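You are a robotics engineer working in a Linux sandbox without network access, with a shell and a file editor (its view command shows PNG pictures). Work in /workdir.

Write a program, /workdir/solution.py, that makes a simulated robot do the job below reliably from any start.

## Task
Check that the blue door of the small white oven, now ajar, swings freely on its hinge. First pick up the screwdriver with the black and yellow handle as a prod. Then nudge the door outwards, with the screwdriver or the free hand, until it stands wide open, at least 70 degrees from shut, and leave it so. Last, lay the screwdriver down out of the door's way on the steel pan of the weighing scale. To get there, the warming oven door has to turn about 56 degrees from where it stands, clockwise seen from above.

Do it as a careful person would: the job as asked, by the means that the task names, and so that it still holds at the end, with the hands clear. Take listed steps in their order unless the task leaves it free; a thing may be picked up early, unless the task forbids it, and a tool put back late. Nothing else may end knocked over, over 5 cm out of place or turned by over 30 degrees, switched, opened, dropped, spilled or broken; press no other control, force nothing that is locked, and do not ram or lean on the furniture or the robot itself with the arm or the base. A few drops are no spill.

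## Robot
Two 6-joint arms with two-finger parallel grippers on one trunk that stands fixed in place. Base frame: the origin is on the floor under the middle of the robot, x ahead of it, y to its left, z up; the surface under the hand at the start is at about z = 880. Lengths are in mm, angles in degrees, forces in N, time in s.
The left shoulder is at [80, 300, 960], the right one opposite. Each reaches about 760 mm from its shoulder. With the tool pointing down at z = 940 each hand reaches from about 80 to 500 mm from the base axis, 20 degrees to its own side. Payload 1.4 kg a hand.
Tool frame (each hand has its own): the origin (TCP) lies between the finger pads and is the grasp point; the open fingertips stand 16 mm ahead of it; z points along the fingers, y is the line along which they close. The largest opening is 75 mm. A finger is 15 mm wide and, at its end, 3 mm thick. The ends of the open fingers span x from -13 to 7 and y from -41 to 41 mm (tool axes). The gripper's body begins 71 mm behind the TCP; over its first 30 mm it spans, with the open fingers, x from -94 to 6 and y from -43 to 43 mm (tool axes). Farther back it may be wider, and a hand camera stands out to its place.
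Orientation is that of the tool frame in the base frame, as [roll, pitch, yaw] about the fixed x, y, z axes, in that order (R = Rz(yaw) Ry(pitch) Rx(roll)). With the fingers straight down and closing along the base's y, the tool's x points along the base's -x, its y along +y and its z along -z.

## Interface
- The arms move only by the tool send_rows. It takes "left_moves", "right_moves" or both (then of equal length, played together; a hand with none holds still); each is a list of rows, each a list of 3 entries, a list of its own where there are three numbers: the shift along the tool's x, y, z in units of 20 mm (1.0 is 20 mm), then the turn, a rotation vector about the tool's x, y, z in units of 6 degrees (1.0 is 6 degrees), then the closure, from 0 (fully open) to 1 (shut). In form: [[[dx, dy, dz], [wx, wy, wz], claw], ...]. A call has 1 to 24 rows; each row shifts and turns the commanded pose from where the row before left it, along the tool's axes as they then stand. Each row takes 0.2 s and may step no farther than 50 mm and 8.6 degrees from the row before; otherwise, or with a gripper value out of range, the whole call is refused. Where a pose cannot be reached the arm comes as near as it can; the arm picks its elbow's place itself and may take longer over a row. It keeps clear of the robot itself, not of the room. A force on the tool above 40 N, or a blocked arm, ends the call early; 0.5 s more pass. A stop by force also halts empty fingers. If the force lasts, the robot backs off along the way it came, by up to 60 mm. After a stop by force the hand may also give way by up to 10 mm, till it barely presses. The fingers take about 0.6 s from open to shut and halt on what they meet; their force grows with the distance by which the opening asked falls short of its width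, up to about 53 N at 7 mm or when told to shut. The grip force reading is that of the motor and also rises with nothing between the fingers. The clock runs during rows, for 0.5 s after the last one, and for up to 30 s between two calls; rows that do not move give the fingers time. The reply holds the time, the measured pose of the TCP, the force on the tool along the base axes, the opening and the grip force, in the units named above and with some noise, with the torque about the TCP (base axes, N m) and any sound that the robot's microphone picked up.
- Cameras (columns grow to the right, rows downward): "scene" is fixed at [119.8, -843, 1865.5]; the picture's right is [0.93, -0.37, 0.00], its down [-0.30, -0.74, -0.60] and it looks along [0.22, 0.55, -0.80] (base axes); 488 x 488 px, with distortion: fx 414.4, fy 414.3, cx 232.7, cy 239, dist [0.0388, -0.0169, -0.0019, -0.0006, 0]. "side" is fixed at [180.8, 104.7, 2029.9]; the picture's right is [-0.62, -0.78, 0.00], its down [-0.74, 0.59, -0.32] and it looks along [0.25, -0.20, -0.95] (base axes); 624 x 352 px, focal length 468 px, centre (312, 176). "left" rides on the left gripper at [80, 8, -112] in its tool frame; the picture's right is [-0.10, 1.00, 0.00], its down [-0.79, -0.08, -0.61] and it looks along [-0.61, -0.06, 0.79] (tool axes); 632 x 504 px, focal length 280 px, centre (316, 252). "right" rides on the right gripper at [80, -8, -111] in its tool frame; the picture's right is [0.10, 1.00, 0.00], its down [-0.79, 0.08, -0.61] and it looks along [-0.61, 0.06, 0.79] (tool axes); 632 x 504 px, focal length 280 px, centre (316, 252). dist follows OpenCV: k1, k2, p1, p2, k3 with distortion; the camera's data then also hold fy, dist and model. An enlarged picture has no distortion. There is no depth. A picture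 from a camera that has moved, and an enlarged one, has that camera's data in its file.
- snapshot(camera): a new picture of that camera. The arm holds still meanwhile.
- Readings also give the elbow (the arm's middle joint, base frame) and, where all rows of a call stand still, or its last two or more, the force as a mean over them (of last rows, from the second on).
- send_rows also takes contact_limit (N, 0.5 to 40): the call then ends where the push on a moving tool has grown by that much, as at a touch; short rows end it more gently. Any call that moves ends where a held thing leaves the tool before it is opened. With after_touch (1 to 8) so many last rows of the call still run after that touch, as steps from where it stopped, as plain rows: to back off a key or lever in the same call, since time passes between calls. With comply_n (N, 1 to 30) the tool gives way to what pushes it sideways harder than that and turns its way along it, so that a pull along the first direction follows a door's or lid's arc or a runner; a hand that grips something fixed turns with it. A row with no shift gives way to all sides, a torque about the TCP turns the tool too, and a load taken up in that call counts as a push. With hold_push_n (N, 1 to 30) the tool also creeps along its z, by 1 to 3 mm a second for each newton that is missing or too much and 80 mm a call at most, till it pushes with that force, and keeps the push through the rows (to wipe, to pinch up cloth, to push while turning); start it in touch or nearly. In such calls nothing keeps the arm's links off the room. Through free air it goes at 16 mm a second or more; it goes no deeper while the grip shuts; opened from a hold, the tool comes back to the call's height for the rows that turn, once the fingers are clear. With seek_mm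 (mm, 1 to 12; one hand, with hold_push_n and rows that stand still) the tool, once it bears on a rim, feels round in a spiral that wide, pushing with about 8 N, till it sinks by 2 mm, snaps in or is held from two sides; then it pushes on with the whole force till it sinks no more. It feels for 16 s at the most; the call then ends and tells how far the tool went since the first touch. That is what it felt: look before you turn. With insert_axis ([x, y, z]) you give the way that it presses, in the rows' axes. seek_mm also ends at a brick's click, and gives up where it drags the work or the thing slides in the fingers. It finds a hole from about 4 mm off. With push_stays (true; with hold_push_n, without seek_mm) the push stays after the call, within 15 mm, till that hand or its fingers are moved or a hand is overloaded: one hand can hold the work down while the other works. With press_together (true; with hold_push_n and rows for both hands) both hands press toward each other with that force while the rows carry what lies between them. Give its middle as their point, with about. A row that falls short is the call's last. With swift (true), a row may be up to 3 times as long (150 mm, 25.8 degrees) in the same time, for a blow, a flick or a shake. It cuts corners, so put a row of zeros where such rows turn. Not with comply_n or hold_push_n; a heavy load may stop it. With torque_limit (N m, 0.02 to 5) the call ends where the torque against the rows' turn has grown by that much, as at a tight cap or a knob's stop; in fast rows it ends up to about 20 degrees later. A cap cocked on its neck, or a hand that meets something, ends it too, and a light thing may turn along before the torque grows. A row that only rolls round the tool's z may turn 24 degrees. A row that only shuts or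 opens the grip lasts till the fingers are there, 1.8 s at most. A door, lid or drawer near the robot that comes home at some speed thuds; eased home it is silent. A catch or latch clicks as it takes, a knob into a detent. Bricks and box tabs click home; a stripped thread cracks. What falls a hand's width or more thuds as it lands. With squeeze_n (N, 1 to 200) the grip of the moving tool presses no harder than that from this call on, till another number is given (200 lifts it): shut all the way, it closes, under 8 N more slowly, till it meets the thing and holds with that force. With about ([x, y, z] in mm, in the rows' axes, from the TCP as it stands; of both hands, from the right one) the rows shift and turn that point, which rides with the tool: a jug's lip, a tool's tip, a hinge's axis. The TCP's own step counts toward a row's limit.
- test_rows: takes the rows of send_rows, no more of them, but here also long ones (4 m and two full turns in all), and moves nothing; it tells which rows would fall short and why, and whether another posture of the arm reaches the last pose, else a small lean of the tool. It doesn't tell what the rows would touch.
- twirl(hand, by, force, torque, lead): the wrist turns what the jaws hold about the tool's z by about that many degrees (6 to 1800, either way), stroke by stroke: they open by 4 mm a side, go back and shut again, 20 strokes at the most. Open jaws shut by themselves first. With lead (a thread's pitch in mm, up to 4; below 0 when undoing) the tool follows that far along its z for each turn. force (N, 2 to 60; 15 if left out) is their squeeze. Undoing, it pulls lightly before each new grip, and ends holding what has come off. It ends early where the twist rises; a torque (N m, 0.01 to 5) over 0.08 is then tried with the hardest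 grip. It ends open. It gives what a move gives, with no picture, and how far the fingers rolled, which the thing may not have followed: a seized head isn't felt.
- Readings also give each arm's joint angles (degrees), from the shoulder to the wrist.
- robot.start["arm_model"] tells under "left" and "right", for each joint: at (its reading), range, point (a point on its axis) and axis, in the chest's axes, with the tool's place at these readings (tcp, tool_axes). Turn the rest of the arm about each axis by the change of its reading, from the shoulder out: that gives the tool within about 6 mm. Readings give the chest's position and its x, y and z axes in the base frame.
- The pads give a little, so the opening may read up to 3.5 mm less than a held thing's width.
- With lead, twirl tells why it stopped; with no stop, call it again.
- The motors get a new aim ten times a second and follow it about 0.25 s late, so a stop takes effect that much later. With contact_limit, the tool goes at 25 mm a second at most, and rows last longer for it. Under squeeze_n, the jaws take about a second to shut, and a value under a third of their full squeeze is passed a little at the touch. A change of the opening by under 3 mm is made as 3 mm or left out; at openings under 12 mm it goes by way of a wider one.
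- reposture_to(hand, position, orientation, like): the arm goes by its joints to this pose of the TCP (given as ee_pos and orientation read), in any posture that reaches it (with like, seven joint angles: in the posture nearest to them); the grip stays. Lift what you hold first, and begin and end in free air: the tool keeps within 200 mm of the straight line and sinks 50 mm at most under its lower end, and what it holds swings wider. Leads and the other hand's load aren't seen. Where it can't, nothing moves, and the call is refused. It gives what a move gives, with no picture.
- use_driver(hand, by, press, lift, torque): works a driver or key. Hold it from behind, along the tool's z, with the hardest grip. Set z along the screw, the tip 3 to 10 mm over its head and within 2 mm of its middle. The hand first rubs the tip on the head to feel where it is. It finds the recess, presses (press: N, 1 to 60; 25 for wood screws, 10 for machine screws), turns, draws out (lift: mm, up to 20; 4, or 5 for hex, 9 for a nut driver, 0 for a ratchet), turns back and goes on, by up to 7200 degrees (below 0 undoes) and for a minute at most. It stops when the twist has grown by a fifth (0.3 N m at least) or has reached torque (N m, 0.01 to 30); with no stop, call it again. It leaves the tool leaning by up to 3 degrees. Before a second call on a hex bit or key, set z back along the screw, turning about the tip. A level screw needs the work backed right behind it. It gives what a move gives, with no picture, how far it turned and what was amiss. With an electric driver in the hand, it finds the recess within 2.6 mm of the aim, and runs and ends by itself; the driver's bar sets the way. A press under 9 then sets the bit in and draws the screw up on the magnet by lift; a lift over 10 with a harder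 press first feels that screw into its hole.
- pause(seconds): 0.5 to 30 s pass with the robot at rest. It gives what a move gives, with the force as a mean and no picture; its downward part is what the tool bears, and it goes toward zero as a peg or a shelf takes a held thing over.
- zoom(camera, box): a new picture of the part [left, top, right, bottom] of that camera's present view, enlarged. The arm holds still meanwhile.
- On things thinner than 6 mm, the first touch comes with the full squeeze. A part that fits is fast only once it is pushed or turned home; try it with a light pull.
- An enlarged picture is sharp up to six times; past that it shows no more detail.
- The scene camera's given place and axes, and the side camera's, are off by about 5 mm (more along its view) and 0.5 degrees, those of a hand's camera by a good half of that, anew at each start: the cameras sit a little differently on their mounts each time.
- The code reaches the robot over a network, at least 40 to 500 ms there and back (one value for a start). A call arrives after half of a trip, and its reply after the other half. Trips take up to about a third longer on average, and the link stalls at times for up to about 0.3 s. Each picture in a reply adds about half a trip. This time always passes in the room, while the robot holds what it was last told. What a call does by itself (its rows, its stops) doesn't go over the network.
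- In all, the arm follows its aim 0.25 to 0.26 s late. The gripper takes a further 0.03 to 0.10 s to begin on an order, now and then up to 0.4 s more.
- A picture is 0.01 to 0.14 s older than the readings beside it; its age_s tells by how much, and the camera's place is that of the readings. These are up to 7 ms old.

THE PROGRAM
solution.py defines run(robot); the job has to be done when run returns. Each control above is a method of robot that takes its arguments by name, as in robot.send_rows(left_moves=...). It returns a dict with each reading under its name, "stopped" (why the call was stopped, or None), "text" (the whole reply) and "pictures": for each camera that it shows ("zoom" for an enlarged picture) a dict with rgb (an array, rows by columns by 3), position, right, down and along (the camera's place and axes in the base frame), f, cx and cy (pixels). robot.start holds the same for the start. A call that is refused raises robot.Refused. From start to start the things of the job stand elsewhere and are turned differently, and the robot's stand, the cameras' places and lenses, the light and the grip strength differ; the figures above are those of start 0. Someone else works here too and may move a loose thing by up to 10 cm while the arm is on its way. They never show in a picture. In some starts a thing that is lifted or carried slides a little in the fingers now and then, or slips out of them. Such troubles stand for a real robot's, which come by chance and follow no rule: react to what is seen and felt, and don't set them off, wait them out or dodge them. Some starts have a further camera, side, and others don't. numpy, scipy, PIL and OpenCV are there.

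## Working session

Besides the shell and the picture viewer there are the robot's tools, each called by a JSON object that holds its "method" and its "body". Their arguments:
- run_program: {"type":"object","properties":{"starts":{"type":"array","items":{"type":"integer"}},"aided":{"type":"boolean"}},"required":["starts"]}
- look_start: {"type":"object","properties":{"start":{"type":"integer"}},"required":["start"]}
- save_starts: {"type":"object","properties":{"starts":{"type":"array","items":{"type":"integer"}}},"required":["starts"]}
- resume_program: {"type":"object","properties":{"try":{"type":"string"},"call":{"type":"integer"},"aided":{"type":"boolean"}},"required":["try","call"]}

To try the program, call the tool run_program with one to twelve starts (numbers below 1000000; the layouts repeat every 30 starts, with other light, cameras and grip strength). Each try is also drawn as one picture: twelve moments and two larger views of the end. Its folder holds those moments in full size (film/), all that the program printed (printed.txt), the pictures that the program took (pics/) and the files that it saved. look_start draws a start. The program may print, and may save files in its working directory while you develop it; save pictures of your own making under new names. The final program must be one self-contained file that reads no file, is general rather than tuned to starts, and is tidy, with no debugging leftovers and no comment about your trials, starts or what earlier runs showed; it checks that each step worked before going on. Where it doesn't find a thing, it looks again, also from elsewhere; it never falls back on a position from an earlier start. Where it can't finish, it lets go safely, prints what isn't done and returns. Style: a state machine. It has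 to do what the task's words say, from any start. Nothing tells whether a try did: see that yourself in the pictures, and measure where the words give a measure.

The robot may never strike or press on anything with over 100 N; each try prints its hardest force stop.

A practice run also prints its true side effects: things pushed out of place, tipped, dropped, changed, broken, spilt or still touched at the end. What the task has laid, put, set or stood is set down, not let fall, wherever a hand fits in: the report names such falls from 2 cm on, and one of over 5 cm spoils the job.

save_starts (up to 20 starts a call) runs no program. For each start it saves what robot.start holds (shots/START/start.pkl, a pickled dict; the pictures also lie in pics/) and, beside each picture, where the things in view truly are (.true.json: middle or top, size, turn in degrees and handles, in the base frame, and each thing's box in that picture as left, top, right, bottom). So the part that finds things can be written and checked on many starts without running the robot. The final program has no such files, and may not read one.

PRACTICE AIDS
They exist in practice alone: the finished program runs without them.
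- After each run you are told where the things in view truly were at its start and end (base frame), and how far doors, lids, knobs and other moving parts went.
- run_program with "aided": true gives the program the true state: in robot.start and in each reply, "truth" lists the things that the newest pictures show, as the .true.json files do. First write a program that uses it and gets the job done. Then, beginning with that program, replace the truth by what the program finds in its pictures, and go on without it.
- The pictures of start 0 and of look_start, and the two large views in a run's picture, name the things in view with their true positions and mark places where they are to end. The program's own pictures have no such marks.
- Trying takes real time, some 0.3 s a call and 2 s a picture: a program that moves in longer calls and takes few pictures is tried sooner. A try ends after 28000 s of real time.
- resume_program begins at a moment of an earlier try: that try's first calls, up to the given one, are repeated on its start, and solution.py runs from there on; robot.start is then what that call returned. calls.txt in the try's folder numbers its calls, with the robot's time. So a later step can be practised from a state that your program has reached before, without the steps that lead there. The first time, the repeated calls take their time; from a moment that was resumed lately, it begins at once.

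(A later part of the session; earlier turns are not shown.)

```bash
cd /workdir/dev/src && cat a_geometry.py b_arm.py c_things.py d_views.py
```

```text
"""Opens the oven door with the screwdriver as a prod, then lays the screwdriver on the scale.

Lengths are in mm and angles in degrees, in the robot's base frame. The oven, its door, the scale
and the screwdriver are found by fitting their shapes to the pictures. Every motion is planned
against these shapes, and a state machine (class Job) checks each step before it takes the next.
"""
from collections import namedtuple

import cv2
import numpy as np
from scipy.linalg import block_diag
from scipy.spatial.transform import Rotation

# ------------------------------------------------------------------------------------ geometry

BENCH_Z = 880.0
UP = np.array([0.0, 0.0, 1.0])


def turn(axis, degrees):
    """Rotation matrices about the coordinate axis 0, 1 or 2, for any array of angles."""
    a = np.radians(np.asarray(degrees, float))
    i, j = (axis + 1) % 3, (axis + 2) % 3
    m = np.zeros(a.shape + (3, 3))
    m[..., axis, axis] = 1.0
    m[..., i, i] = m[..., j, j] = np.cos(a)
    m[..., j, i] = np.sin(a)
    m[..., i, j] = -np.sin(a)
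    return m


def spin(rotation_vector):
    return Rotation.from_rotvec(rotation_vector, degrees=True).as_matrix()


def spin_of(matrix):
    return Rotation.from_matrix(matrix).as_rotvec(degrees=True)


def apply(matrix, vector):
    return (matrix @ np.asarray(vector, float)[..., None])[..., 0]


def dot(a, b):
    return np.einsum("...i,...i->...", a, b)


def squares(values):
    return dot(values, values)


def norm(vector):
    return np.sqrt(squares(vector))


def unit(vector):
    return vector / (norm(vector)[..., None] + 1e-12)


def wrap(degrees):
    return (np.asarray(degrees) + 180.0) % 360.0 - 180.0


def bearing(vector):
    return np.degrees(np.arctan2(vector[..., 1], vector[..., 0]))


def excess(value):
    return np.maximum(value, 0.0)


def grid(*axes):
    """All combinations of the given values, one to a row."""
    return np.stack(np.meshgrid(*axes, indexing="ij"), -1).reshape(-1, len(axes)).astype(float)


class Frame:
    """A place and an orientation; either may be a whole array of them."""

    def __init__(self, origin, axes):
        self.origin, self.axes = np.asarray(origin, float), np.asarray(axes, float)

    @staticmethod
    def level(x, y, yaw, z=0.0):
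        return Frame(np.stack(np.broadcast_arrays(x, y, z), -1), turn(2, yaw))

    def __getitem__(self, index):
        return Frame(self.origin[index], self.axes[index])

    def __matmul__(self, other):
        return Frame(self.origin + apply(self.axes, other.origin), self.axes @ other.axes)

    def inverse(self):
        back = np.swapaxes(self.axes, -1, -2)
        return Frame(-apply(back, self.origin), back)

    def moved(self, shift):
        return Frame(self.origin + shift, self.axes)

    def outward(self, points):
        return np.asarray(points, float) @ np.swapaxes(self.axes, -1, -2) + self.origin[..., None, :]

    def inward(self, points):
        return (points - (self.origin if self.origin.ndim == 1 else self.origin[..., None, :])) @ self.axes


BASE = Frame(np.zeros(3), np.eye(3))


class Box:
    """A box that spans the ranges x, y and z of a frame."""

    def __init__(self, frame, x, y, z):
        self.frame = frame
        self.low, self.high = np.array([x, y, z], float).T

    def corners(self):
        return self.frame.outward(grid(*zip(self.low, self.high)))

    def distance(self, points):
        """Signed distance: negative inside."""
        p = self.frame.inward(points)
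        x, y, z = (np.maximum(self.low[k] - p[..., k], p[..., k] - self.high[k]) for k in range(3))
        outside = np.sqrt(excess(x) ** 2 + excess(y) ** 2 + excess(z) ** 2)
        return outside + np.minimum(np.maximum(np.maximum(x, y), z), 0.0)

    def hides(self, points, eye):
        """Whether the box stands between the eye and each point."""
        start = self.frame.inward(eye)
        way = self.frame.inward(points) - start + 1e-9
        a, b = (self.low + 1.0 - start) / way, (self.high - 1.0 - start) / way
        enter, leave = np.minimum(a, b).max(-1), np.maximum(a, b).min(-1)
        return (enter < leave) & (enter < 1.0) & (leave > 0.0)


class Rod:
    """A rod with round ends; its ends may be whole arrays of points."""

    def __init__(self, start, end, radius):
        self.start, self.radius = np.asarray(start, float)[..., None, :], radius
        self.way = np.asarray(end, float)[..., None, :] - self.start

    def distance(self, points):
        offset = points - self.start
        along = np.clip(dot(offset, self.way) / squares(self.way), 0.0, 1.0)
        return norm(offset - along[..., None] * self.way) - self.radius


def beads(start, end, radius, count):
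    """A row of spheres, each given as x, y, z and radius."""
    return np.column_stack([np.linspace(start, end, count), np.linspace(*np.broadcast_to(radius, 2), count)])


# ------------------------------------------------------------------------------------- the arms

FULL_OPENING = 75.0
SHOULDER_OUT, UPPER_ARM, FOREARM, WRIST = 20.0, 264.0, np.array([245.0, 0.0, 60.0]), 74.0
TCP_FROM_WRIST = np.array([44.0, 0.0, 166.3])
TOOL_AXES = np.array([[0.0, 0.0, 1.0], [0.0, 1.0, 0.0], [-1.0, 0.0, 0.0]])
NEARLY_STRAIGHT_ELBOW, NEARLY_FOLDED_WRIST = 24.0, 10.0
PLATE = Box(BASE, (-78, 162), (-432, 432), (797, 859))
MAST = beads((-40, 0, 880), (-40, 0, 1540), 38, 12)


def finger_spheres(opening):
    """The fingers, in the tool's frame: first their ends, then their roots."""
    half = opening / 2
    ends = np.vstack([beads((2, half + 2, 12), (-2, half + 4, -2), (4, 7), 2),
                      beads((-9, half + 2, 12), (-14, half + 5, -4), (4, 7), 2), [[-5, half + 8, -16, 10]]])
    roots = np.vstack([beads((-6, half + 13, -33), (-8, half + 19, -50), (12, 15), 2),
                       beads((-24, half + 9, -22), (-42, half + 13, -40), (11, 13), 2),
                       beads((-12, half + 18, -62), (-80, half + 18, -62), 15, 4)])
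    return [np.vstack([part, part * [1, -1, 1, 1]]) for part in (ends, roots)]


def join(parts):
    """All centres and all radii of several groups of spheres."""
    centres, radii = zip(*parts.values())
    return np.concatenate(centres, -2), np.concatenate(radii)


class Arm:
    """Kinematics and a sphere model of one arm. Joint angles count as on the right arm."""

    UPPER = beads((0, 0, 105), (0, 0, UPPER_ARM), 45, 4)
    FORE = np.vstack([[[25, 0, 45, 45]], beads((70, 0, 60), FOREARM, 38, 5)])
    WRIST_MOTORS = np.vstack([beads((40, 0, 0), (WRIST, 0, 0), 40, 2), [[WRIST, 0, 62, 42]]])
    PALM = np.vstack([np.column_stack([grid((-76, -44, -12), (-27, 0, 27), (-84,)), np.full(9, 22.0)]),
                      beads((-44, 0, -110), (-44, 0, -170), 33, 3), [[-82, 0, -110, 20]]])

    def __init__(self, name, start):
        self.name = name
        self.side = 1.0 if name == "left" else -1.0
        self.foot = np.array([60.0, 300.0 * self.side, 960.0])
        ranges = np.delete(np.array(start["arm_model"][name]["range"], float), 2, 0)
        self.low, self.high = np.sort([self.mirrored(end) for end in ranges.T], 0)
        self.low[2], self.low[4], self.high[4] = NEARLY_STRAIGHT_ELBOW, NEARLY_FOLDED_WRIST, 180 - NEARLY_FOLDED_WRIST
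        camera = self.tool_in(start).inward(np.asarray(start["pictures"][name]["position"]))
        self.camera = np.vstack([beads((0, camera[1], -125), camera * [0.65, 1, 1] - 8 * UP, 10, 3),
                                 [[*(camera + [8, 0, -10]), 21]]])

    def mirrored(self, angles):
        if self.side < 0:
            return np.array(angles, float)
        return np.array([-1, 1, 1, 1, -1, -1]) * angles + np.array([0, 0, 0, 0, 180.0, 0])

    def joints_in(self, reply):
        return self.mirrored(np.delete(np.array(reply[self.name + "_joint angles"], float), 2))

    def tool_in(self, reply):
        axes = Rotation.from_euler("xyz", reply[self.name + "_orientation"], degrees=True).as_matrix()
        return Frame(reply[self.name + "_ee_pos"], axes)

    def links(self, q):
        """Frames of the upper arm, the forearm, the wrist and the tool."""
        plane = turn(2, q[..., 0])
        upper = Frame(self.foot + SHOULDER_OUT * plane[..., 0], plane @ turn(1, q[..., 1]))
        fore = upper @ Frame(UPPER_ARM * UP, turn(1, q[..., 2] - 90.0))
        wrist = fore @ Frame(FOREARM, turn(1, q[..., 3]))
        hand = turn(2, 90.0 - q[..., 4]) @ turn(0, q[..., 5]) @ TOOL_AXES
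        tool = wrist @ Frame(np.array([WRIST, 0.0, 0.0]) + apply(hand, TCP_FROM_WRIST), hand)
        return upper, fore, wrist, tool

    def tool(self, q):
        return self.links(q)[-1]

    def solve(self, tool):
        """Joint angles for tool poses; a pose out of reach gives an elbow beyond its limit."""
        centre = tool.origin - apply(tool.axes, TCP_FROM_WRIST) - self.foot
        q1 = bearing(centre)
        axes = turn(2, -q1) @ tool.axes
        pitch = np.degrees(np.arctan2(-axes[..., 2, 2], axes[..., 0, 2]))
        q5 = 90.0 - np.degrees(np.arcsin(np.clip(axes[..., 1, 2], -1.0, 1.0)))
        rest = turn(2, q5 - 90.0) @ turn(1, -pitch) @ axes @ TOOL_AXES.T
        q6 = np.degrees(np.arctan2(rest[..., 2, 1], rest[..., 1, 1]))
        out = norm(centre[..., :2]) - SHOULDER_OUT - WRIST * np.cos(np.radians(pitch))
        up = centre[..., 2] + WRIST * np.sin(np.radians(pitch))
        span, fore = np.hypot(out, up), norm(FOREARM)
        bend = np.arccos(np.clip((span ** 2 - UPPER_ARM ** 2 - fore ** 2) / (2 * UPPER_ARM * fore), -1, 1))
        q2 = np.degrees(np.arctan2(out, up) - np.arctan2(fore * np.sin(bend), UPPER_ARM + fore * np.cos(bend)))
        q3 = np.degrees(bend + np.arctan2(FOREARM[2], FOREARM[0]))
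        q4 = wrap(pitch - q2 - q3 + 90.0)
        return np.stack([q1, q2, q3, q4, q5, q6], -1)

    def leeway(self, q):
        """How far each joint is from its nearer limit."""
        return np.minimum(q - self.low, self.high - q)

    def parts(self, links, opening):
        """The spheres that cover the arm, part by part, as centres and radii."""
        upper, fore, wrist, tool = links
        ends, roots = finger_spheres(opening)
        parts = {"upper": (upper, self.UPPER), "fore": (fore, self.FORE), "wrist": (wrist, self.WRIST_MOTORS),
                 "camera": (tool, self.camera), "hand": (tool, np.vstack([self.PALM, roots])), "fingers": (tool, ends)}
        return {name: (frame.outward(spheres[:, :3]), spheres[:, 3]) for name, (frame, spheres) in parts.items()}

    def rods(self, links):
        """A coarser model: the column, the upper arm, the forearm, the hand and its camera."""
        upper, fore, wrist, tool = links
        bend, palm, lens = np.moveaxis(tool.outward([(-44, 0, -166), (-40, 0, -45), self.camera[-1, :3]]), -2, 0)
        return [Rod(self.foot - 90 * UP, self.foot, 48.0), Rod(upper.origin, fore.origin, 45.0),
                Rod(fore.origin + 50 * fore.axes[..., 2], wrist.origin, 42.0), Rod(bend, palm, 75.0), Rod(bend, lens, 25.0)]


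# ------------------------------------------------------------------------------------ the things

DOOR_AJAR, DOOR_REQUIRED, DOOR_AIM = 30.0, 70.0, 86.0
DOOR_WIDTH, DOOR_HALF_THICKNESS = 334.0, 9.0
PAN_Z = BENCH_Z + 50.0
BENCH_FRONT = -270.0

# The screwdriver's frame: origin in the middle of the black grip, x towards the blade.
BUTT, CAP_END, NECK, COLLAR_END, BLADE, TIP = -52.0, -32.0, 31.0, 55.0, 145.0, 161.0
PROFILE = np.array([(-50.0, 7.0), (-48.5, 11.0), (-45.5, 14.0), (-41.0, 15.8), (-33.5, 16.4), (-14.0, 16.6), (0.0, 16.3),
                    (10.0, 15.7), (20.0, 14.2), (31.0, 12.3), (38.0, 13.0), (46.0, 13.0), (51.0, 10.5), (55.0, 5.0)])
REST_HEIGHT = 15.5
# The spheres grow towards the blade, which strays the most when the handle shifts in the fingers.
DRIVER_SPHERES = np.vstack([beads((-35, 0, 0), (42, 0, 0), (17, 14), 5), beads((65, 0, 0), (TIP - 6, 0, 0), (7, 15), 6)])


def handle_radius(x):
    return np.interp(x, *PROFILE.T)


def driver_width(x):
    return 2.0 * float(handle_radius(x)) if x < COLLAR_END else 7.0


def driver_frame(x, y, z, yaw, dip=0.0):
    return Frame(np.stack(np.broadcast_arrays(x, y, z), -1), turn(2, yaw) @ turn(1, dip))


def door_frame(oven, angle):
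    """The door's frame: x from the hinge to the free edge, y towards the inner side."""
    return oven @ Frame(np.zeros(3), turn(2, -np.asarray(angle, float)))


def door_box(frame):
    return Box(frame, (3, DOOR_WIDTH), (-DOOR_HALF_THICKNESS, DOOR_HALF_THICKNESS), (BENCH_Z + 25, BENCH_Z + 295))


def oven_boxes(oven, angle):
    """The oven's frame has its origin under the hinge, x along the shut door and y into the oven."""
    height = (BENCH_Z + 17, BENCH_Z + 300)
    return {"door": door_box(door_frame(oven, angle)),
            "body": Box(oven, (1, 450), (10, 331), height),
            "panel": Box(oven, (340, 450), (-9, 13), height)}


def oven_fittings(oven, angle):
    return {"handle": Box(door_frame(oven, angle), (290, 318), (-58, 0), (BENCH_Z + 85, BENCH_Z + 225)),
            "dial": Box(oven, (372, 418), (-35, 0), (BENCH_Z + 82, BENCH_Z + 128)),
            "brackets": Box(oven, (440, 474), (22, 320), (BENCH_Z, BENCH_Z + 30))}


def bench_boxes(oven):
    return {"bench": Box(oven, (-20, 2000), (BENCH_FRONT, 430), (0, BENCH_Z)),
            "back wall": Box(oven, (-900, 2000), (430, 900), (0, 3000)),
            "side wall": Box(oven, (-900, -200), (-2000, 900), (0, 3000))}


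def scale_boxes(scale):
    """The scale's frame has its origin under the middle of the pan, and y away from the keys."""
    return {"scale": Box(scale, (-148, 148), (-212, 145), (BENCH_Z + 8, BENCH_Z + 34)),
            "pan": Box(scale, (-142, 142), (-139, 139), (BENCH_Z + 36, PAN_Z))}


# ------------------------------------------------------------------------------------- pictures

Edges = namedtuple("Edges", "view locate normals looks")


class View:
    """A picture with its camera. Colours are kept as yellowness, brightness and redness (logarithmic)."""

    def __init__(self, picture, correction=BASE):
        given = Frame(picture["position"], np.column_stack([picture[k] for k in ("right", "down", "along")]))
        self.frame = correction @ given
        self.focal = np.array([picture["f"], picture.get("fy", picture["f"])], float)
        self.centre = np.array([picture["cx"], picture["cy"]], float) - 0.5
        self.lens = np.array(picture.get("dist", np.zeros(5)), float)
        red, green, blue = np.log(np.moveaxis(np.asarray(picture["rgb"], np.float32), -1, 0) + 12.0)
        self.colour = np.dstack([(red + green) / 2 - blue, (red + green + blue) / 3, red - green])
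        self.colour = cv2.GaussianBlur(self.colour, (0, 0), 0.7)
        self.size = np.array(self.colour.shape[1::-1])
        self.open = np.ones(self.colour.shape[:2], np.float32)

    def depth(self, points):
        return self.frame.inward(points)[..., 2]

    def pixels(self, points, frame=None):
        p = (frame or self.frame).inward(points)
        x, y = np.moveaxis(np.clip(p[..., :2] / np.maximum(p[..., 2:], 1e-3), -20, 20), -1, 0)
        k1, k2, p1, p2, k3 = self.lens
        r2 = np.minimum(x * x + y * y, 1.5)
        gain = 1 + r2 * (k1 + r2 * (k2 + r2 * k3))
        bent = [x * gain + 2 * p1 * x * y + p2 * (r2 + 2 * x * x), y * gain + 2 * p2 * x * y + p1 * (r2 + 2 * y * y)]
        return np.stack(bent, -1) * self.focal + self.centre

    def on_level(self, pixels, z):
        """Where the rays through these pixels meet the height z."""
        flat = (np.reshape(pixels, (-1, 1, 2)) - self.centre) / self.focal
        flat = cv2.undistortPoints(flat, np.eye(3), self.lens)[:, 0]
        rays = np.column_stack([flat, np.ones(len(flat))]) @ self.frame.axes.T
        return self.frame.origin + rays * ((z - self.frame.origin[2]) / np.minimum(rays[:, 2], -0.02))[:, None]

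    def cover(self, centres, radii):
        """Marks the parts of the picture that these spheres hide."""
        depth = self.depth(centres)
        front = depth > radii + 5.0
        for pixel, size in zip(self.pixels(centres[front]), self.focal[0] * radii[front] / depth[front]):
            cv2.circle(self.open, (int(round(pixel[0])), int(round(pixel[1]))), int(size + 1), 0.0, -1)

    @staticmethod
    def sample(image, pixels):
        """Values of an image at these pixels, zero outside it."""
        flat = np.reshape(pixels, (-1, 2)).astype(np.float32)
        padded = np.pad(flat, ((0, 512 - len(flat) % 512), (0, 0))).reshape(-1, 512, 2)
        values = cv2.remap(image, padded, None, cv2.INTER_LINEAR, borderMode=cv2.BORDER_CONSTANT)
        return values.reshape((-1,) + image.shape[2:])[:len(flat)].reshape(pixels.shape[:-1] + image.shape[2:])

    def shows(self, points, boxes=()):
        seen = self.sample(self.open, self.pixels(points)) > 0.99
        for box in boxes:
            seen &= ~box.hides(points, self.frame.origin)
        return seen

    def find_edges(self, pixels, normals, looks, reach):
        """Searches along each normal for a colour step (inside minus outside) that has the expected look."""
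        steps = np.arange(-reach - 2, reach + 3)
        line = pixels[:, None] + steps[:, None] * normals[:, None]
        value = (self.sample(self.colour, line) * looks[:, None]).sum(-1)
        clear = self.sample(self.open, line) > 0.99
        rise = (value[:, :-2] - value[:, 2:]) * (clear[:, :-2] & clear[:, 2:])
        near = np.exp(-0.5 * (steps[2:-2] / (reach + 0.5)) ** 2)
        best = np.argmax(rise[:, 1:-1] * near, 1) + 1
        left, peak, right = (rise[np.arange(len(best)), best + k] for k in (-1, 0, 1))
        offset = steps[best + 1] + np.clip(0.5 * (left - right) / np.minimum(left - 2 * peak + right, -1e-6), -1, 1)
        return offset, np.clip((peak - 0.03) / 0.12, 0.0, 1.0)


def fit_edges(outline, guess, mean, spread, reaches):
    """Adjusts parameters until the edges that outline(parameters) predicts lie on those in the pictures.

    The parameters are held near mean as far as spread says. Returns them with the share of the
    predicted edge points that were found, and the number of these points.
    """
    params, mean, spread = (np.array(v, float) for v in (guess, mean, spread))
    share, count = 0.0, 0
    for reach in reaches:
        groups = [edges for edges in outline(params) if len(edges.normals)]
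        if not groups:
            return params, 0.0, 0

        def across(p):
            return np.concatenate([(edges.locate(p) * edges.normals).sum(1) for edges in groups])

        found = [e.view.find_edges(e.locate(params), e.normals, e.looks, reach) for e in groups]
        offset, strength = (np.concatenate(part) for part in zip(*found))
        now = across(params)
        slope = np.column_stack([(across(params + 0.01 * step) - now) / 0.01 for step in np.diag(spread)])
        prior, change = (mean - params) / spread, np.zeros(len(params))
        for width in np.geomspace(reach, max(0.8, reach / 5), 6):
            weight = 0.3 * strength / (1 + ((offset - slope @ change) / width) ** 2) ** 2 / max(1.0, width / 2) ** 2
            change = np.linalg.solve((slope.T * weight) @ slope + np.eye(len(params)),
                                     (slope.T * weight) @ offset + prior)
        params = params + change * spread
        share, count = np.mean((np.abs(offset - slope @ change) < 1.5) & (strength > 0.3)), len(offset)
    return params, share, count


def box_outline(view, box, others, spacing=12.0):
    """Points on the visible outline of a box, in its frame, with their outward normals in the picture."""
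    eye = box.frame.inward(view.frame.origin)
    ends = np.array([box.low, box.high])
    faces = np.array([eye < box.low, eye > box.high])
    points, ways = [np.empty((0, 3))], [np.empty((0, 3))]
    for axis, a, b in grid(range(3), range(2), range(2)).astype(int):
        i, j = (axis + 1) % 3, (axis + 2) % 3
        run = np.arange(box.low[axis] + spacing, box.high[axis] - 0.6 * spacing, spacing)
        if faces[a, i] != faces[b, j]:
            edge = np.empty((len(run), 3))
            edge[:, axis], edge[:, i], edge[:, j] = run, ends[a, i], ends[b, j]
            points.append(edge)
            ways.append(np.tile(np.eye(3)[axis], (len(run), 1)))
    points, ways = np.vstack(points), np.vstack(ways)
    seen = view.shows(box.frame.outward(points), others)
    points, ways = points[seen], ways[seen]
    here = view.pixels(box.frame.outward(points))
    normals = unit(view.pixels(box.frame.outward(points + ways)) - here)[:, ::-1] * [1, -1]
    inward = view.pixels(box.frame.outward(points + unit(ends.mean(0) - points))) - here
    return points, -normals * np.sign((normals * inward).sum(1))[:, None]


def box_edges(view, shapes, params, looks, camera=None):
    """Edges of the boxes shapes(params) that have a look; camera(params) may give the camera's frame."""
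    boxes = shapes(params)
    parts = {name: box_outline(view, boxes[name], [b for n, b in boxes.items() if n != name]) for name in looks}

    def locate(p):
        moved = shapes(p)
        points = np.vstack([moved[name].frame.outward(part[0]) for name, part in parts.items()])
        return view.pixels(points, camera(p) if camera else None)

    return Edges(view, locate, np.vstack([part[1] for part in parts.values()]),
                 np.vstack([np.tile(looks[name], (len(part[0]), 1)) for name, part in parts.items()]))


def nudged(frame, pivot, six):
    """A frame turned about a pivot by the last three of six numbers and shifted by the first three."""
    rotation = spin(six[3:])
    return Frame(pivot + six[:3] + rotation @ (frame.origin - pivot), rotation @ frame.axes)
```

```bash
cd /workdir/dev/src && cat e_finders.py
```

```text
# ------------------------------------------------------------------------------- finding things

OVEN_LOOKS = {"door": (-1.0, 0.0, -0.5), "body": (-1.0, 1.0, 0.0), "panel": (-1.0, 1.0, 0.0), "plate": (-1.0, -0.5, 0.0)}
SCALE_LOOKS = {"scale": (-0.7, -0.5, 0.0), "pan": (-0.5, 0.7, 0.0)}
CAMERA_ERROR = np.array([4.0, 4.0, 5.0, 0.4, 0.4, 0.4])


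def ramp(value, low, high):
    return np.clip((value - low) / (high - low), 0.0, 1.0).astype(np.float32)


def wood_colour(view):
    """The colour of the bench top in this picture; other colours are judged against it."""
    colours = view.colour[::3, ::3][view.open[::3, ::3] > 0.5]
    bright = colours[colours[:, 1] > np.percentile(colours[:, 1], 90) - 0.7]
    warm = bright[(bright[:, 0] > 0.15) & (bright[:, 0] < 0.65)]
    if len(warm) < 50:
        return np.array([0.3, np.median(bright[:, 1]), 0.13])
    return np.median(warm[warm[:, 0] > np.percentile(warm[:, 0], 80) - 0.1], 0)


def blobs(mask, most):
    """Middles of the largest patches in a mask."""
    _, _, stats, middles = cv2.connectedComponentsWithStats(mask.astype(np.uint8))
    order = np.argsort(-stats[1:, cv2.CC_STAT_AREA])[:most] + 1
    return middles[order[stats[order, cv2.CC_STAT_AREA] >= 4]]


def door_evidence(view):
    """Positive where the picture is as blue as the door, negative where it is not."""
    colour = view.colour - wood_colour(view)
    return (ramp(-(colour[..., 0] + colour[..., 2]) / 2, 0.27, 0.39) * 2 - 1) * view.open


def door_scores(view, frames, others=()):
    """How much blue each of these door poses would explain, in door areas."""
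    evidence = door_evidence(view)
    for box in others:
        corners = view.pixels(box.corners()).astype(np.int32)
        evidence[(evidence < 0) & (cv2.fillConvexPoly(np.zeros_like(evidence), cv2.convexHull(corners), 1.0) > 0)] = 0
    evidence = cv2.resize(evidence, None, fx=0.25, fy=0.25, interpolation=cv2.INTER_AREA)
    corners = door_box(frames).corners()
    area = DOOR_WIDTH * 270.0 * (view.focal[0] / 4 / view.depth(corners).mean()) ** 2
    mask, scores = np.zeros(evidence.shape, np.uint8), []
    for outline in np.round(((view.pixels(corners) + 0.5) / 4 - 0.5) * 16).astype(np.int32):
        mask[:] = 0
        cv2.fillConvexPoly(mask, cv2.convexHull(outline), 1, shift=4)
        scores.append(evidence[mask > 0].sum())
    return np.array(scores) / area


def find_oven(views):
    """The oven's frame, the door's angle, and a correction for each fixed camera; None if not found."""
    seeds = np.vstack([view.on_level(blobs(cv2.erode(door_evidence(view), np.ones((3, 3))) > 0, 2), BENCH_Z + 160)
                       for view in views if (cv2.erode(door_evidence(view), np.ones((5, 5))) > 0).any()] + [np.empty((0, 3))])
    if not len(seeds):
        return None
    poses = np.vstack([grid(x + np.arange(-80, 81, 40), y + np.arange(-80, 81, 40), range(0, 180, 12)) for x, y, _ in seeds])
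    middle = Frame((-DOOR_WIDTH / 2, 0.0, 0.0), np.eye(3))
    for step in (np.array([15, 15, 4]), np.array([6, 6, 2]), None):
        scores = sum(door_scores(view, Frame.level(*poses.T) @ middle) for view in views)
        best = poses[np.argmax(scores)]
        if step is not None:
            poses = best + grid(*[range(-3, 4)] * 3) * step
    if scores.max() < 0.08:
        return None

    # A slab looks the same from both ends; the hinge is at the end that puts the robot before the oven.
    doors = [Frame.level(best[0], best[1], best[2] + flip) @ middle for flip in (0, 180)]
    door = min(doors, key=lambda frame: door_frame(frame, -DOOR_AJAR).inward(np.zeros(3))[1])

    def shapes(p):
        return {**oven_boxes(Frame.level(*p[:3]), p[3]), "plate": PLATE}

    def camera(i):
        return lambda p: nudged(views[i].frame, views[i].frame.origin, p[4 + 6 * i:10 + 6 * i])

    def outline(p):
        return [box_edges(view, shapes, p, OVEN_LOOKS, camera(i)) for i, view in enumerate(views)]

    guess = np.r_[door.origin[:2], bearing(door.axes[:, 0]) + DOOR_AJAR, DOOR_AJAR, np.zeros(6 * len(views))]
    spread = np.r_[40.0, 40.0, 6.0, 3.0, np.tile(CAMERA_ERROR, len(views))]
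    p, share, _ = fit_edges(outline, guess, guess, spread, (12, 10, 7, 5, 3, 3))
    if share < 0.4:
        return None
    return Frame.level(*p[:3]), p[3], [camera(i)(p) @ view.frame.inverse() for i, view in enumerate(views)]


def find_door_angle(views, oven):
    """The door's angle from shut; None if the door does not show well enough."""
    angles = np.arange(0.0, 106.0, 2.0)
    body = oven_boxes(oven, 0.0)["body"]
    scores = sum(door_scores(view, door_frame(oven, angles), [body]) for view in views)
    guess = [angles[np.argmax(scores)]]

    def outline(p):
        return [box_edges(view, lambda q: oven_boxes(oven, q[0]), p, {"door": OVEN_LOOKS["door"]}) for view in views]

    p, share, count = fit_edges(outline, guess, guess, [3.0], (8, 5, 3))
    return float(p[0]) if share > 0.4 and count >= 15 else None


def find_scale(views, oven, angle):
    """The scale's frame, from its grey pan, dark key strip and the wood round it; None if not found."""
    parts = ((grid(range(-110, 111, 44), range(-110, 111, 44), [PAN_Z]), 0),
             (grid(range(-130, 131, 26), (-155, -198), [BENCH_Z + 34]), 1),
             (np.vstack([grid((-175, 175), range(-180, 141, 64), [PAN_Z - 20]), grid(range(-120, 121, 60), [175], [PAN_Z - 20])]), 2))
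    blocks = list(oven_boxes(oven, angle).values())
    maps, seeds = [], [np.empty((0, 3))]
    for view in views:
        colour = view.colour - wood_colour(view)
        grey = ramp(-colour[..., 0], 0.08, 0.16)
        pan = grey * ramp(colour[..., 1], -0.55, -0.3)
        strip = ramp(-(colour[..., 0] + colour[..., 2]) / 2, 0.2, 0.27) * ramp(-colour[..., 1], 0.15, 0.35)
        visible = view.open.copy()
        for box in blocks:
            cv2.fillConvexPoly(visible, cv2.convexHull(view.pixels(box.corners()).astype(np.int32)), 0.0)
        maps.append([(2 * likeness - 1) * visible for likeness in (pan, strip, 1 - pan)])
        middles = blobs(strip * visible > 0.5, 5)
        if len(middles):
            seeds.append(view.on_level(middles, BENCH_Z + 34))
    poses = [np.empty((0, 3))]
    for seed in np.vstack(seeds):
        x, y, yaw = grid(range(-120, 121, 40), (140, 175, 210), range(0, 360, 10)).T
        poses.append(np.column_stack([(seed + apply(turn(2, yaw), np.column_stack([x, y, 0 * x])))[:, :2], yaw]))
    poses = np.vstack(poses)
    if not len(poses):
        return None
    for step in (np.array([10, 10, 3]), np.array([4, 4, 1]), None):
        frames = Frame.level(*poses.T)
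        scores = sum(view.sample(image[k], view.pixels(frames.outward(points))).mean(-1)
                     for view, image in zip(views, maps) for points, k in parts)
        best = poses[np.argmax(scores)]
        if step is not None:
            poses = best + grid(*[range(-3, 4)] * 3) * step

    def shapes(p):
        return {**scale_boxes(Frame.level(*p)), **oven_boxes(oven, angle)}

    p, share, count = fit_edges(lambda q: [box_edges(view, shapes, q, SCALE_LOOKS) for view in views],
                                best, best, (20.0, 20.0, 5.0), (8, 5, 3, 3))
    return Frame.level(*p) if scores.max() > 0.8 and share > 0.4 and count >= 30 else None


def driver_surface(view, frames, x, around, extra=0.0, radius=None):
    """Points on the screwdriver at x along it, turned by the angle around from the side that faces the camera."""
    centres = frames.outward(np.column_stack([x, 0 * x, 0 * x]))
    axis = frames.axes[..., None, :, 0]
    beside = unit(np.cross(axis, centres - view.frame.origin))
    facing = np.cross(axis, beside)
    radius = ((handle_radius(x) if radius is None else radius) + extra + 0 * x)[:, None]
    return centres + radius * (np.cos(np.radians(around))[:, None] * facing + np.sin(np.radians(around))[:, None] * beside)


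def driver_colours(view):
    """How yellow and how black each pixel is."""
    colour = view.colour - wood_colour(view)
    yellow = ramp(colour[..., 0], 0.12, 0.28) * ramp(colour[..., 1], -1.3, -0.9) * ramp(-colour[..., 2], -0.3, -0.15)
    return yellow, ramp(-colour[..., 1], 0.2, 0.5) * (1 - yellow)


def driver_scores(view, frames, colours, blocks=()):
    """How well each pose of the screwdriver agrees with the picture: up to 3 for the handle, 1 for the shaft."""
    yellow, black = colours

    def mean(image, xs, angles, extra=0.0):
        points = driver_surface(view, frames, *grid(xs, angles).T, extra)
        return (view.sample(image, view.pixels(points)) * view.shows(points, blocks)).mean(-1)

    face = (-40, 0, 40)
    score = (mean(2 * yellow - 1, (-41, -36), face) + mean(2 * yellow - 1, (36, 42), face)
             + mean(2 * black - 1, (-25, -12, 0, 12, 24), face)
             - mean(yellow + 0.3 * black, (-38, -20, 0, 20, 40), (-90, 90), 7.0))
    xs = np.arange(COLLAR_END + 12, TIP, 9.0)
    lines = [driver_surface(view, frames, xs, 0 * xs + 90, radius=r) for r in (0.0, -9.0, 9.0)]
    on, left, right = (view.sample(view.colour, view.pixels(line))[..., :2] for line in lines)
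    seen = view.shows(lines[1], blocks) & view.shows(lines[2], blocks)
    ridge = np.sqrt(np.maximum((on - left) * (on - right), 0.0))
    return score + (ramp(ridge @ [1.0, 0.5], 0.02, 0.12) * seen).mean(-1)


def driver_edges(view, frame_of, params, blocks=()):
    """Edges of the screwdriver: the handle's outline, its two colour borders and the dark blade."""
    frame = frame_of(params)
    eye = view.frame.origin
    centres = frame.outward(np.column_stack([PROFILE[:, 0], np.zeros((len(PROFILE), 2))]))
    yellow_look, black_look = (0.7, 0.0, 0.0), (-0.3, -0.5, 0.0)
    points, outside, looks = [], [], []

    x, around = grid(np.r_[-36, np.arange(-27, 28, 6), 36, 41], (-90, 90)).T
    points.append(driver_surface(view, frame, x, around))
    outside.append(driver_surface(view, frame, x, around, 1.0))
    looks += [black_look if CAP_END < at < NECK else yellow_look for at in x]

    axis = frame.axes[:, 0]
    fan = np.radians(np.arange(-60, 61, 20))[:, None]
    for rings, sign in ((slice(None, 5), -1.0), (slice(-4, None), 1.0)):
        sight = unit(centres[rings].mean(0) - eye)
        onward = unit(axis - sight * (sight @ axis))
        rays = sign * np.cos(fan) * onward + np.sin(fan) * np.cross(sight, onward)
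        rims = centres[rings] + unit(rays - np.outer(rays @ axis, axis))[:, None] * PROFILE[rings, 1:]
        points.append(rims[range(len(fan)), np.argmax(dot(unit(rims - eye), rays[:, None]), 1)])
        outside.append(points[-1] + rays)
        looks += [yellow_look] * len(fan)

    around = np.arange(-50.0, 51.0, 20.0)
    for border, sign in ((CAP_END, 1.0), (NECK, -1.0)):
        points.append(driver_surface(view, frame, 0 * around + border, around))
        outside.append(points[-1] + sign * axis)
        looks += [(0.7, 0.3, 0.0)] * len(around)

    x, around = grid((BLADE + 4, BLADE + 8, BLADE + 12), (-90, 90)).T
    points += [driver_surface(view, frame, x, around, radius=2.5), frame.outward([[TIP, 0, 0]] * 3)]
    outside += [driver_surface(view, frame, x, around, radius=3.5), frame.outward([[TIP + 1, 0, 0]] * 3)]
    looks += [black_look] * (len(x) + 3)

    points, outside, looks = np.vstack(points), np.vstack(outside), np.array(looks)
    seen = view.shows(points, blocks)
    local = frame.inward(points[seen])
    return Edges(view, lambda p: view.pixels(frame_of(p).outward(local)),
                 unit(view.pixels(outside[seen]) - view.pixels(points[seen])), looks[seen])


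def fit_driver(view, frame_of, guess, mean, spread, blocks=()):
    """Fits the screwdriver's pose frame_of(parameters) to one picture."""
    size = view.focal[0] / max(view.depth(frame_of(guess).origin), 60.0)
    reaches = [int(max(2, round(mm * size))) for mm in (6, 4, 3, 2)]
    return fit_edges(lambda p: [driver_edges(view, frame_of, p, blocks)], guess, mean, spread, reaches)


def find_driver(view, supports, blocks, doubt):
    """The screwdriver lying on one of the supports (highest first), and how sure that is; None if it does not show.

    doubt gives how far (mm) its height and how far (degrees) its slope may be off in this camera.
    """
    colours = driver_colours(view)
    middles = blobs(colours[0] * view.open > 0.6, 14)
    found = []
    for level, support in enumerate(supports if len(middles) else ()):
        height = support.high[2] + REST_HEIGHT
        for seed in view.on_level(middles, height + 5.0):
            offset, yaw = grid((-40.0, 41.0), range(0, 360, 5)).T
            poses = np.column_stack([seed[:2] - offset[:, None] * turn(2, yaw)[:, :2, 0], 0 * yaw + height, yaw])
            rests = support.distance(poses[:, :3]) < REST_HEIGHT + 10.0
            for higher in supports[:level]:
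                rests &= higher.distance(poses[:, :3] * [1, 1, 0] + higher.high[2] * UP) > 0.0
            if rests.any():
                scores = driver_scores(view, driver_frame(*poses.T), colours, blocks) - 10.0 * ~rests
                found += [(scores[half].max(), poses[half][np.argmax(scores[half])]) for half in (offset < 0, offset > 0)]
    results = []
    for _, pose in sorted((item for item in found if item[0] > 0.0), key=lambda item: -item[0])[:5]:
        height = pose[2]
        for step in (1.0, 0.4):
            sight = unit(pose[:3] - view.frame.origin)
            moves = grid((-6, -3, 0, 3, 6), (-6, -3, 0, 3, 6), (-1.5, 0, 1.5), (-4, -2, 0, 2, 4)) * step
            poses = pose + moves * [1, 1, 0, 1] + moves[:, 2:3] * doubt[0] * np.r_[sight, 0.0]
            pose = poses[np.argmax(driver_scores(view, driver_frame(*poses.T), colours, blocks))]
        mean = np.r_[pose[:2], height, pose[3], 0.0]
        p, share, count = fit_driver(view, lambda q: driver_frame(*q), np.r_[pose, 0.0], mean,
                                     (20.0, 20.0, doubt[0], 8.0, doubt[1]), blocks)
        score = driver_scores(view, driver_frame(*p), colours, blocks) + share
        if score > 2.2 and count >= 20:
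            results.append((driver_frame(*p), float(score)))
    return max(results, key=lambda item: item[1], default=None)


def find_load(view, tool, load):
    """Where the screwdriver sits in the hand, starting from where it is thought to be; None if it does not show."""
    axis = load.axes[:, 0]
    across = np.cross(axis, (0.0, 1.0, 0.0))

    def in_hand(p):
        slide, sink, tilt, skew = np.moveaxis(np.asarray(p, float), -1, 0)[:4, ..., None]
        return Frame(slide * axis + sink * across, spin(skew * across) @ turn(1, tilt[..., 0])) @ load

    def seen(p):
        return tool @ in_hand(p).moved((0.0, p[4], 0.0))

    colours = driver_colours(view)
    poses = grid(range(-24, 25, 4), range(-9, 10, 3), range(-28, 29, 4), range(-12, 13, 6))
    scores = driver_scores(view, tool @ in_hand(poses), colours) - squares(poses / (30.0, 12.0, 35.0, 30.0))
    best = np.r_[poses[np.argmax(scores)], 0.0]
    p, share, count = fit_driver(view, seen, best, best, (5.0, 4.0, 5.0, 4.0, 2.0))
    print("  load fit", best, p, round(float(share), 2), count, round(float(scores.max()), 2))  # DEBUG
    return in_hand(p) if share > 0.4 and count >= 12 else None
```

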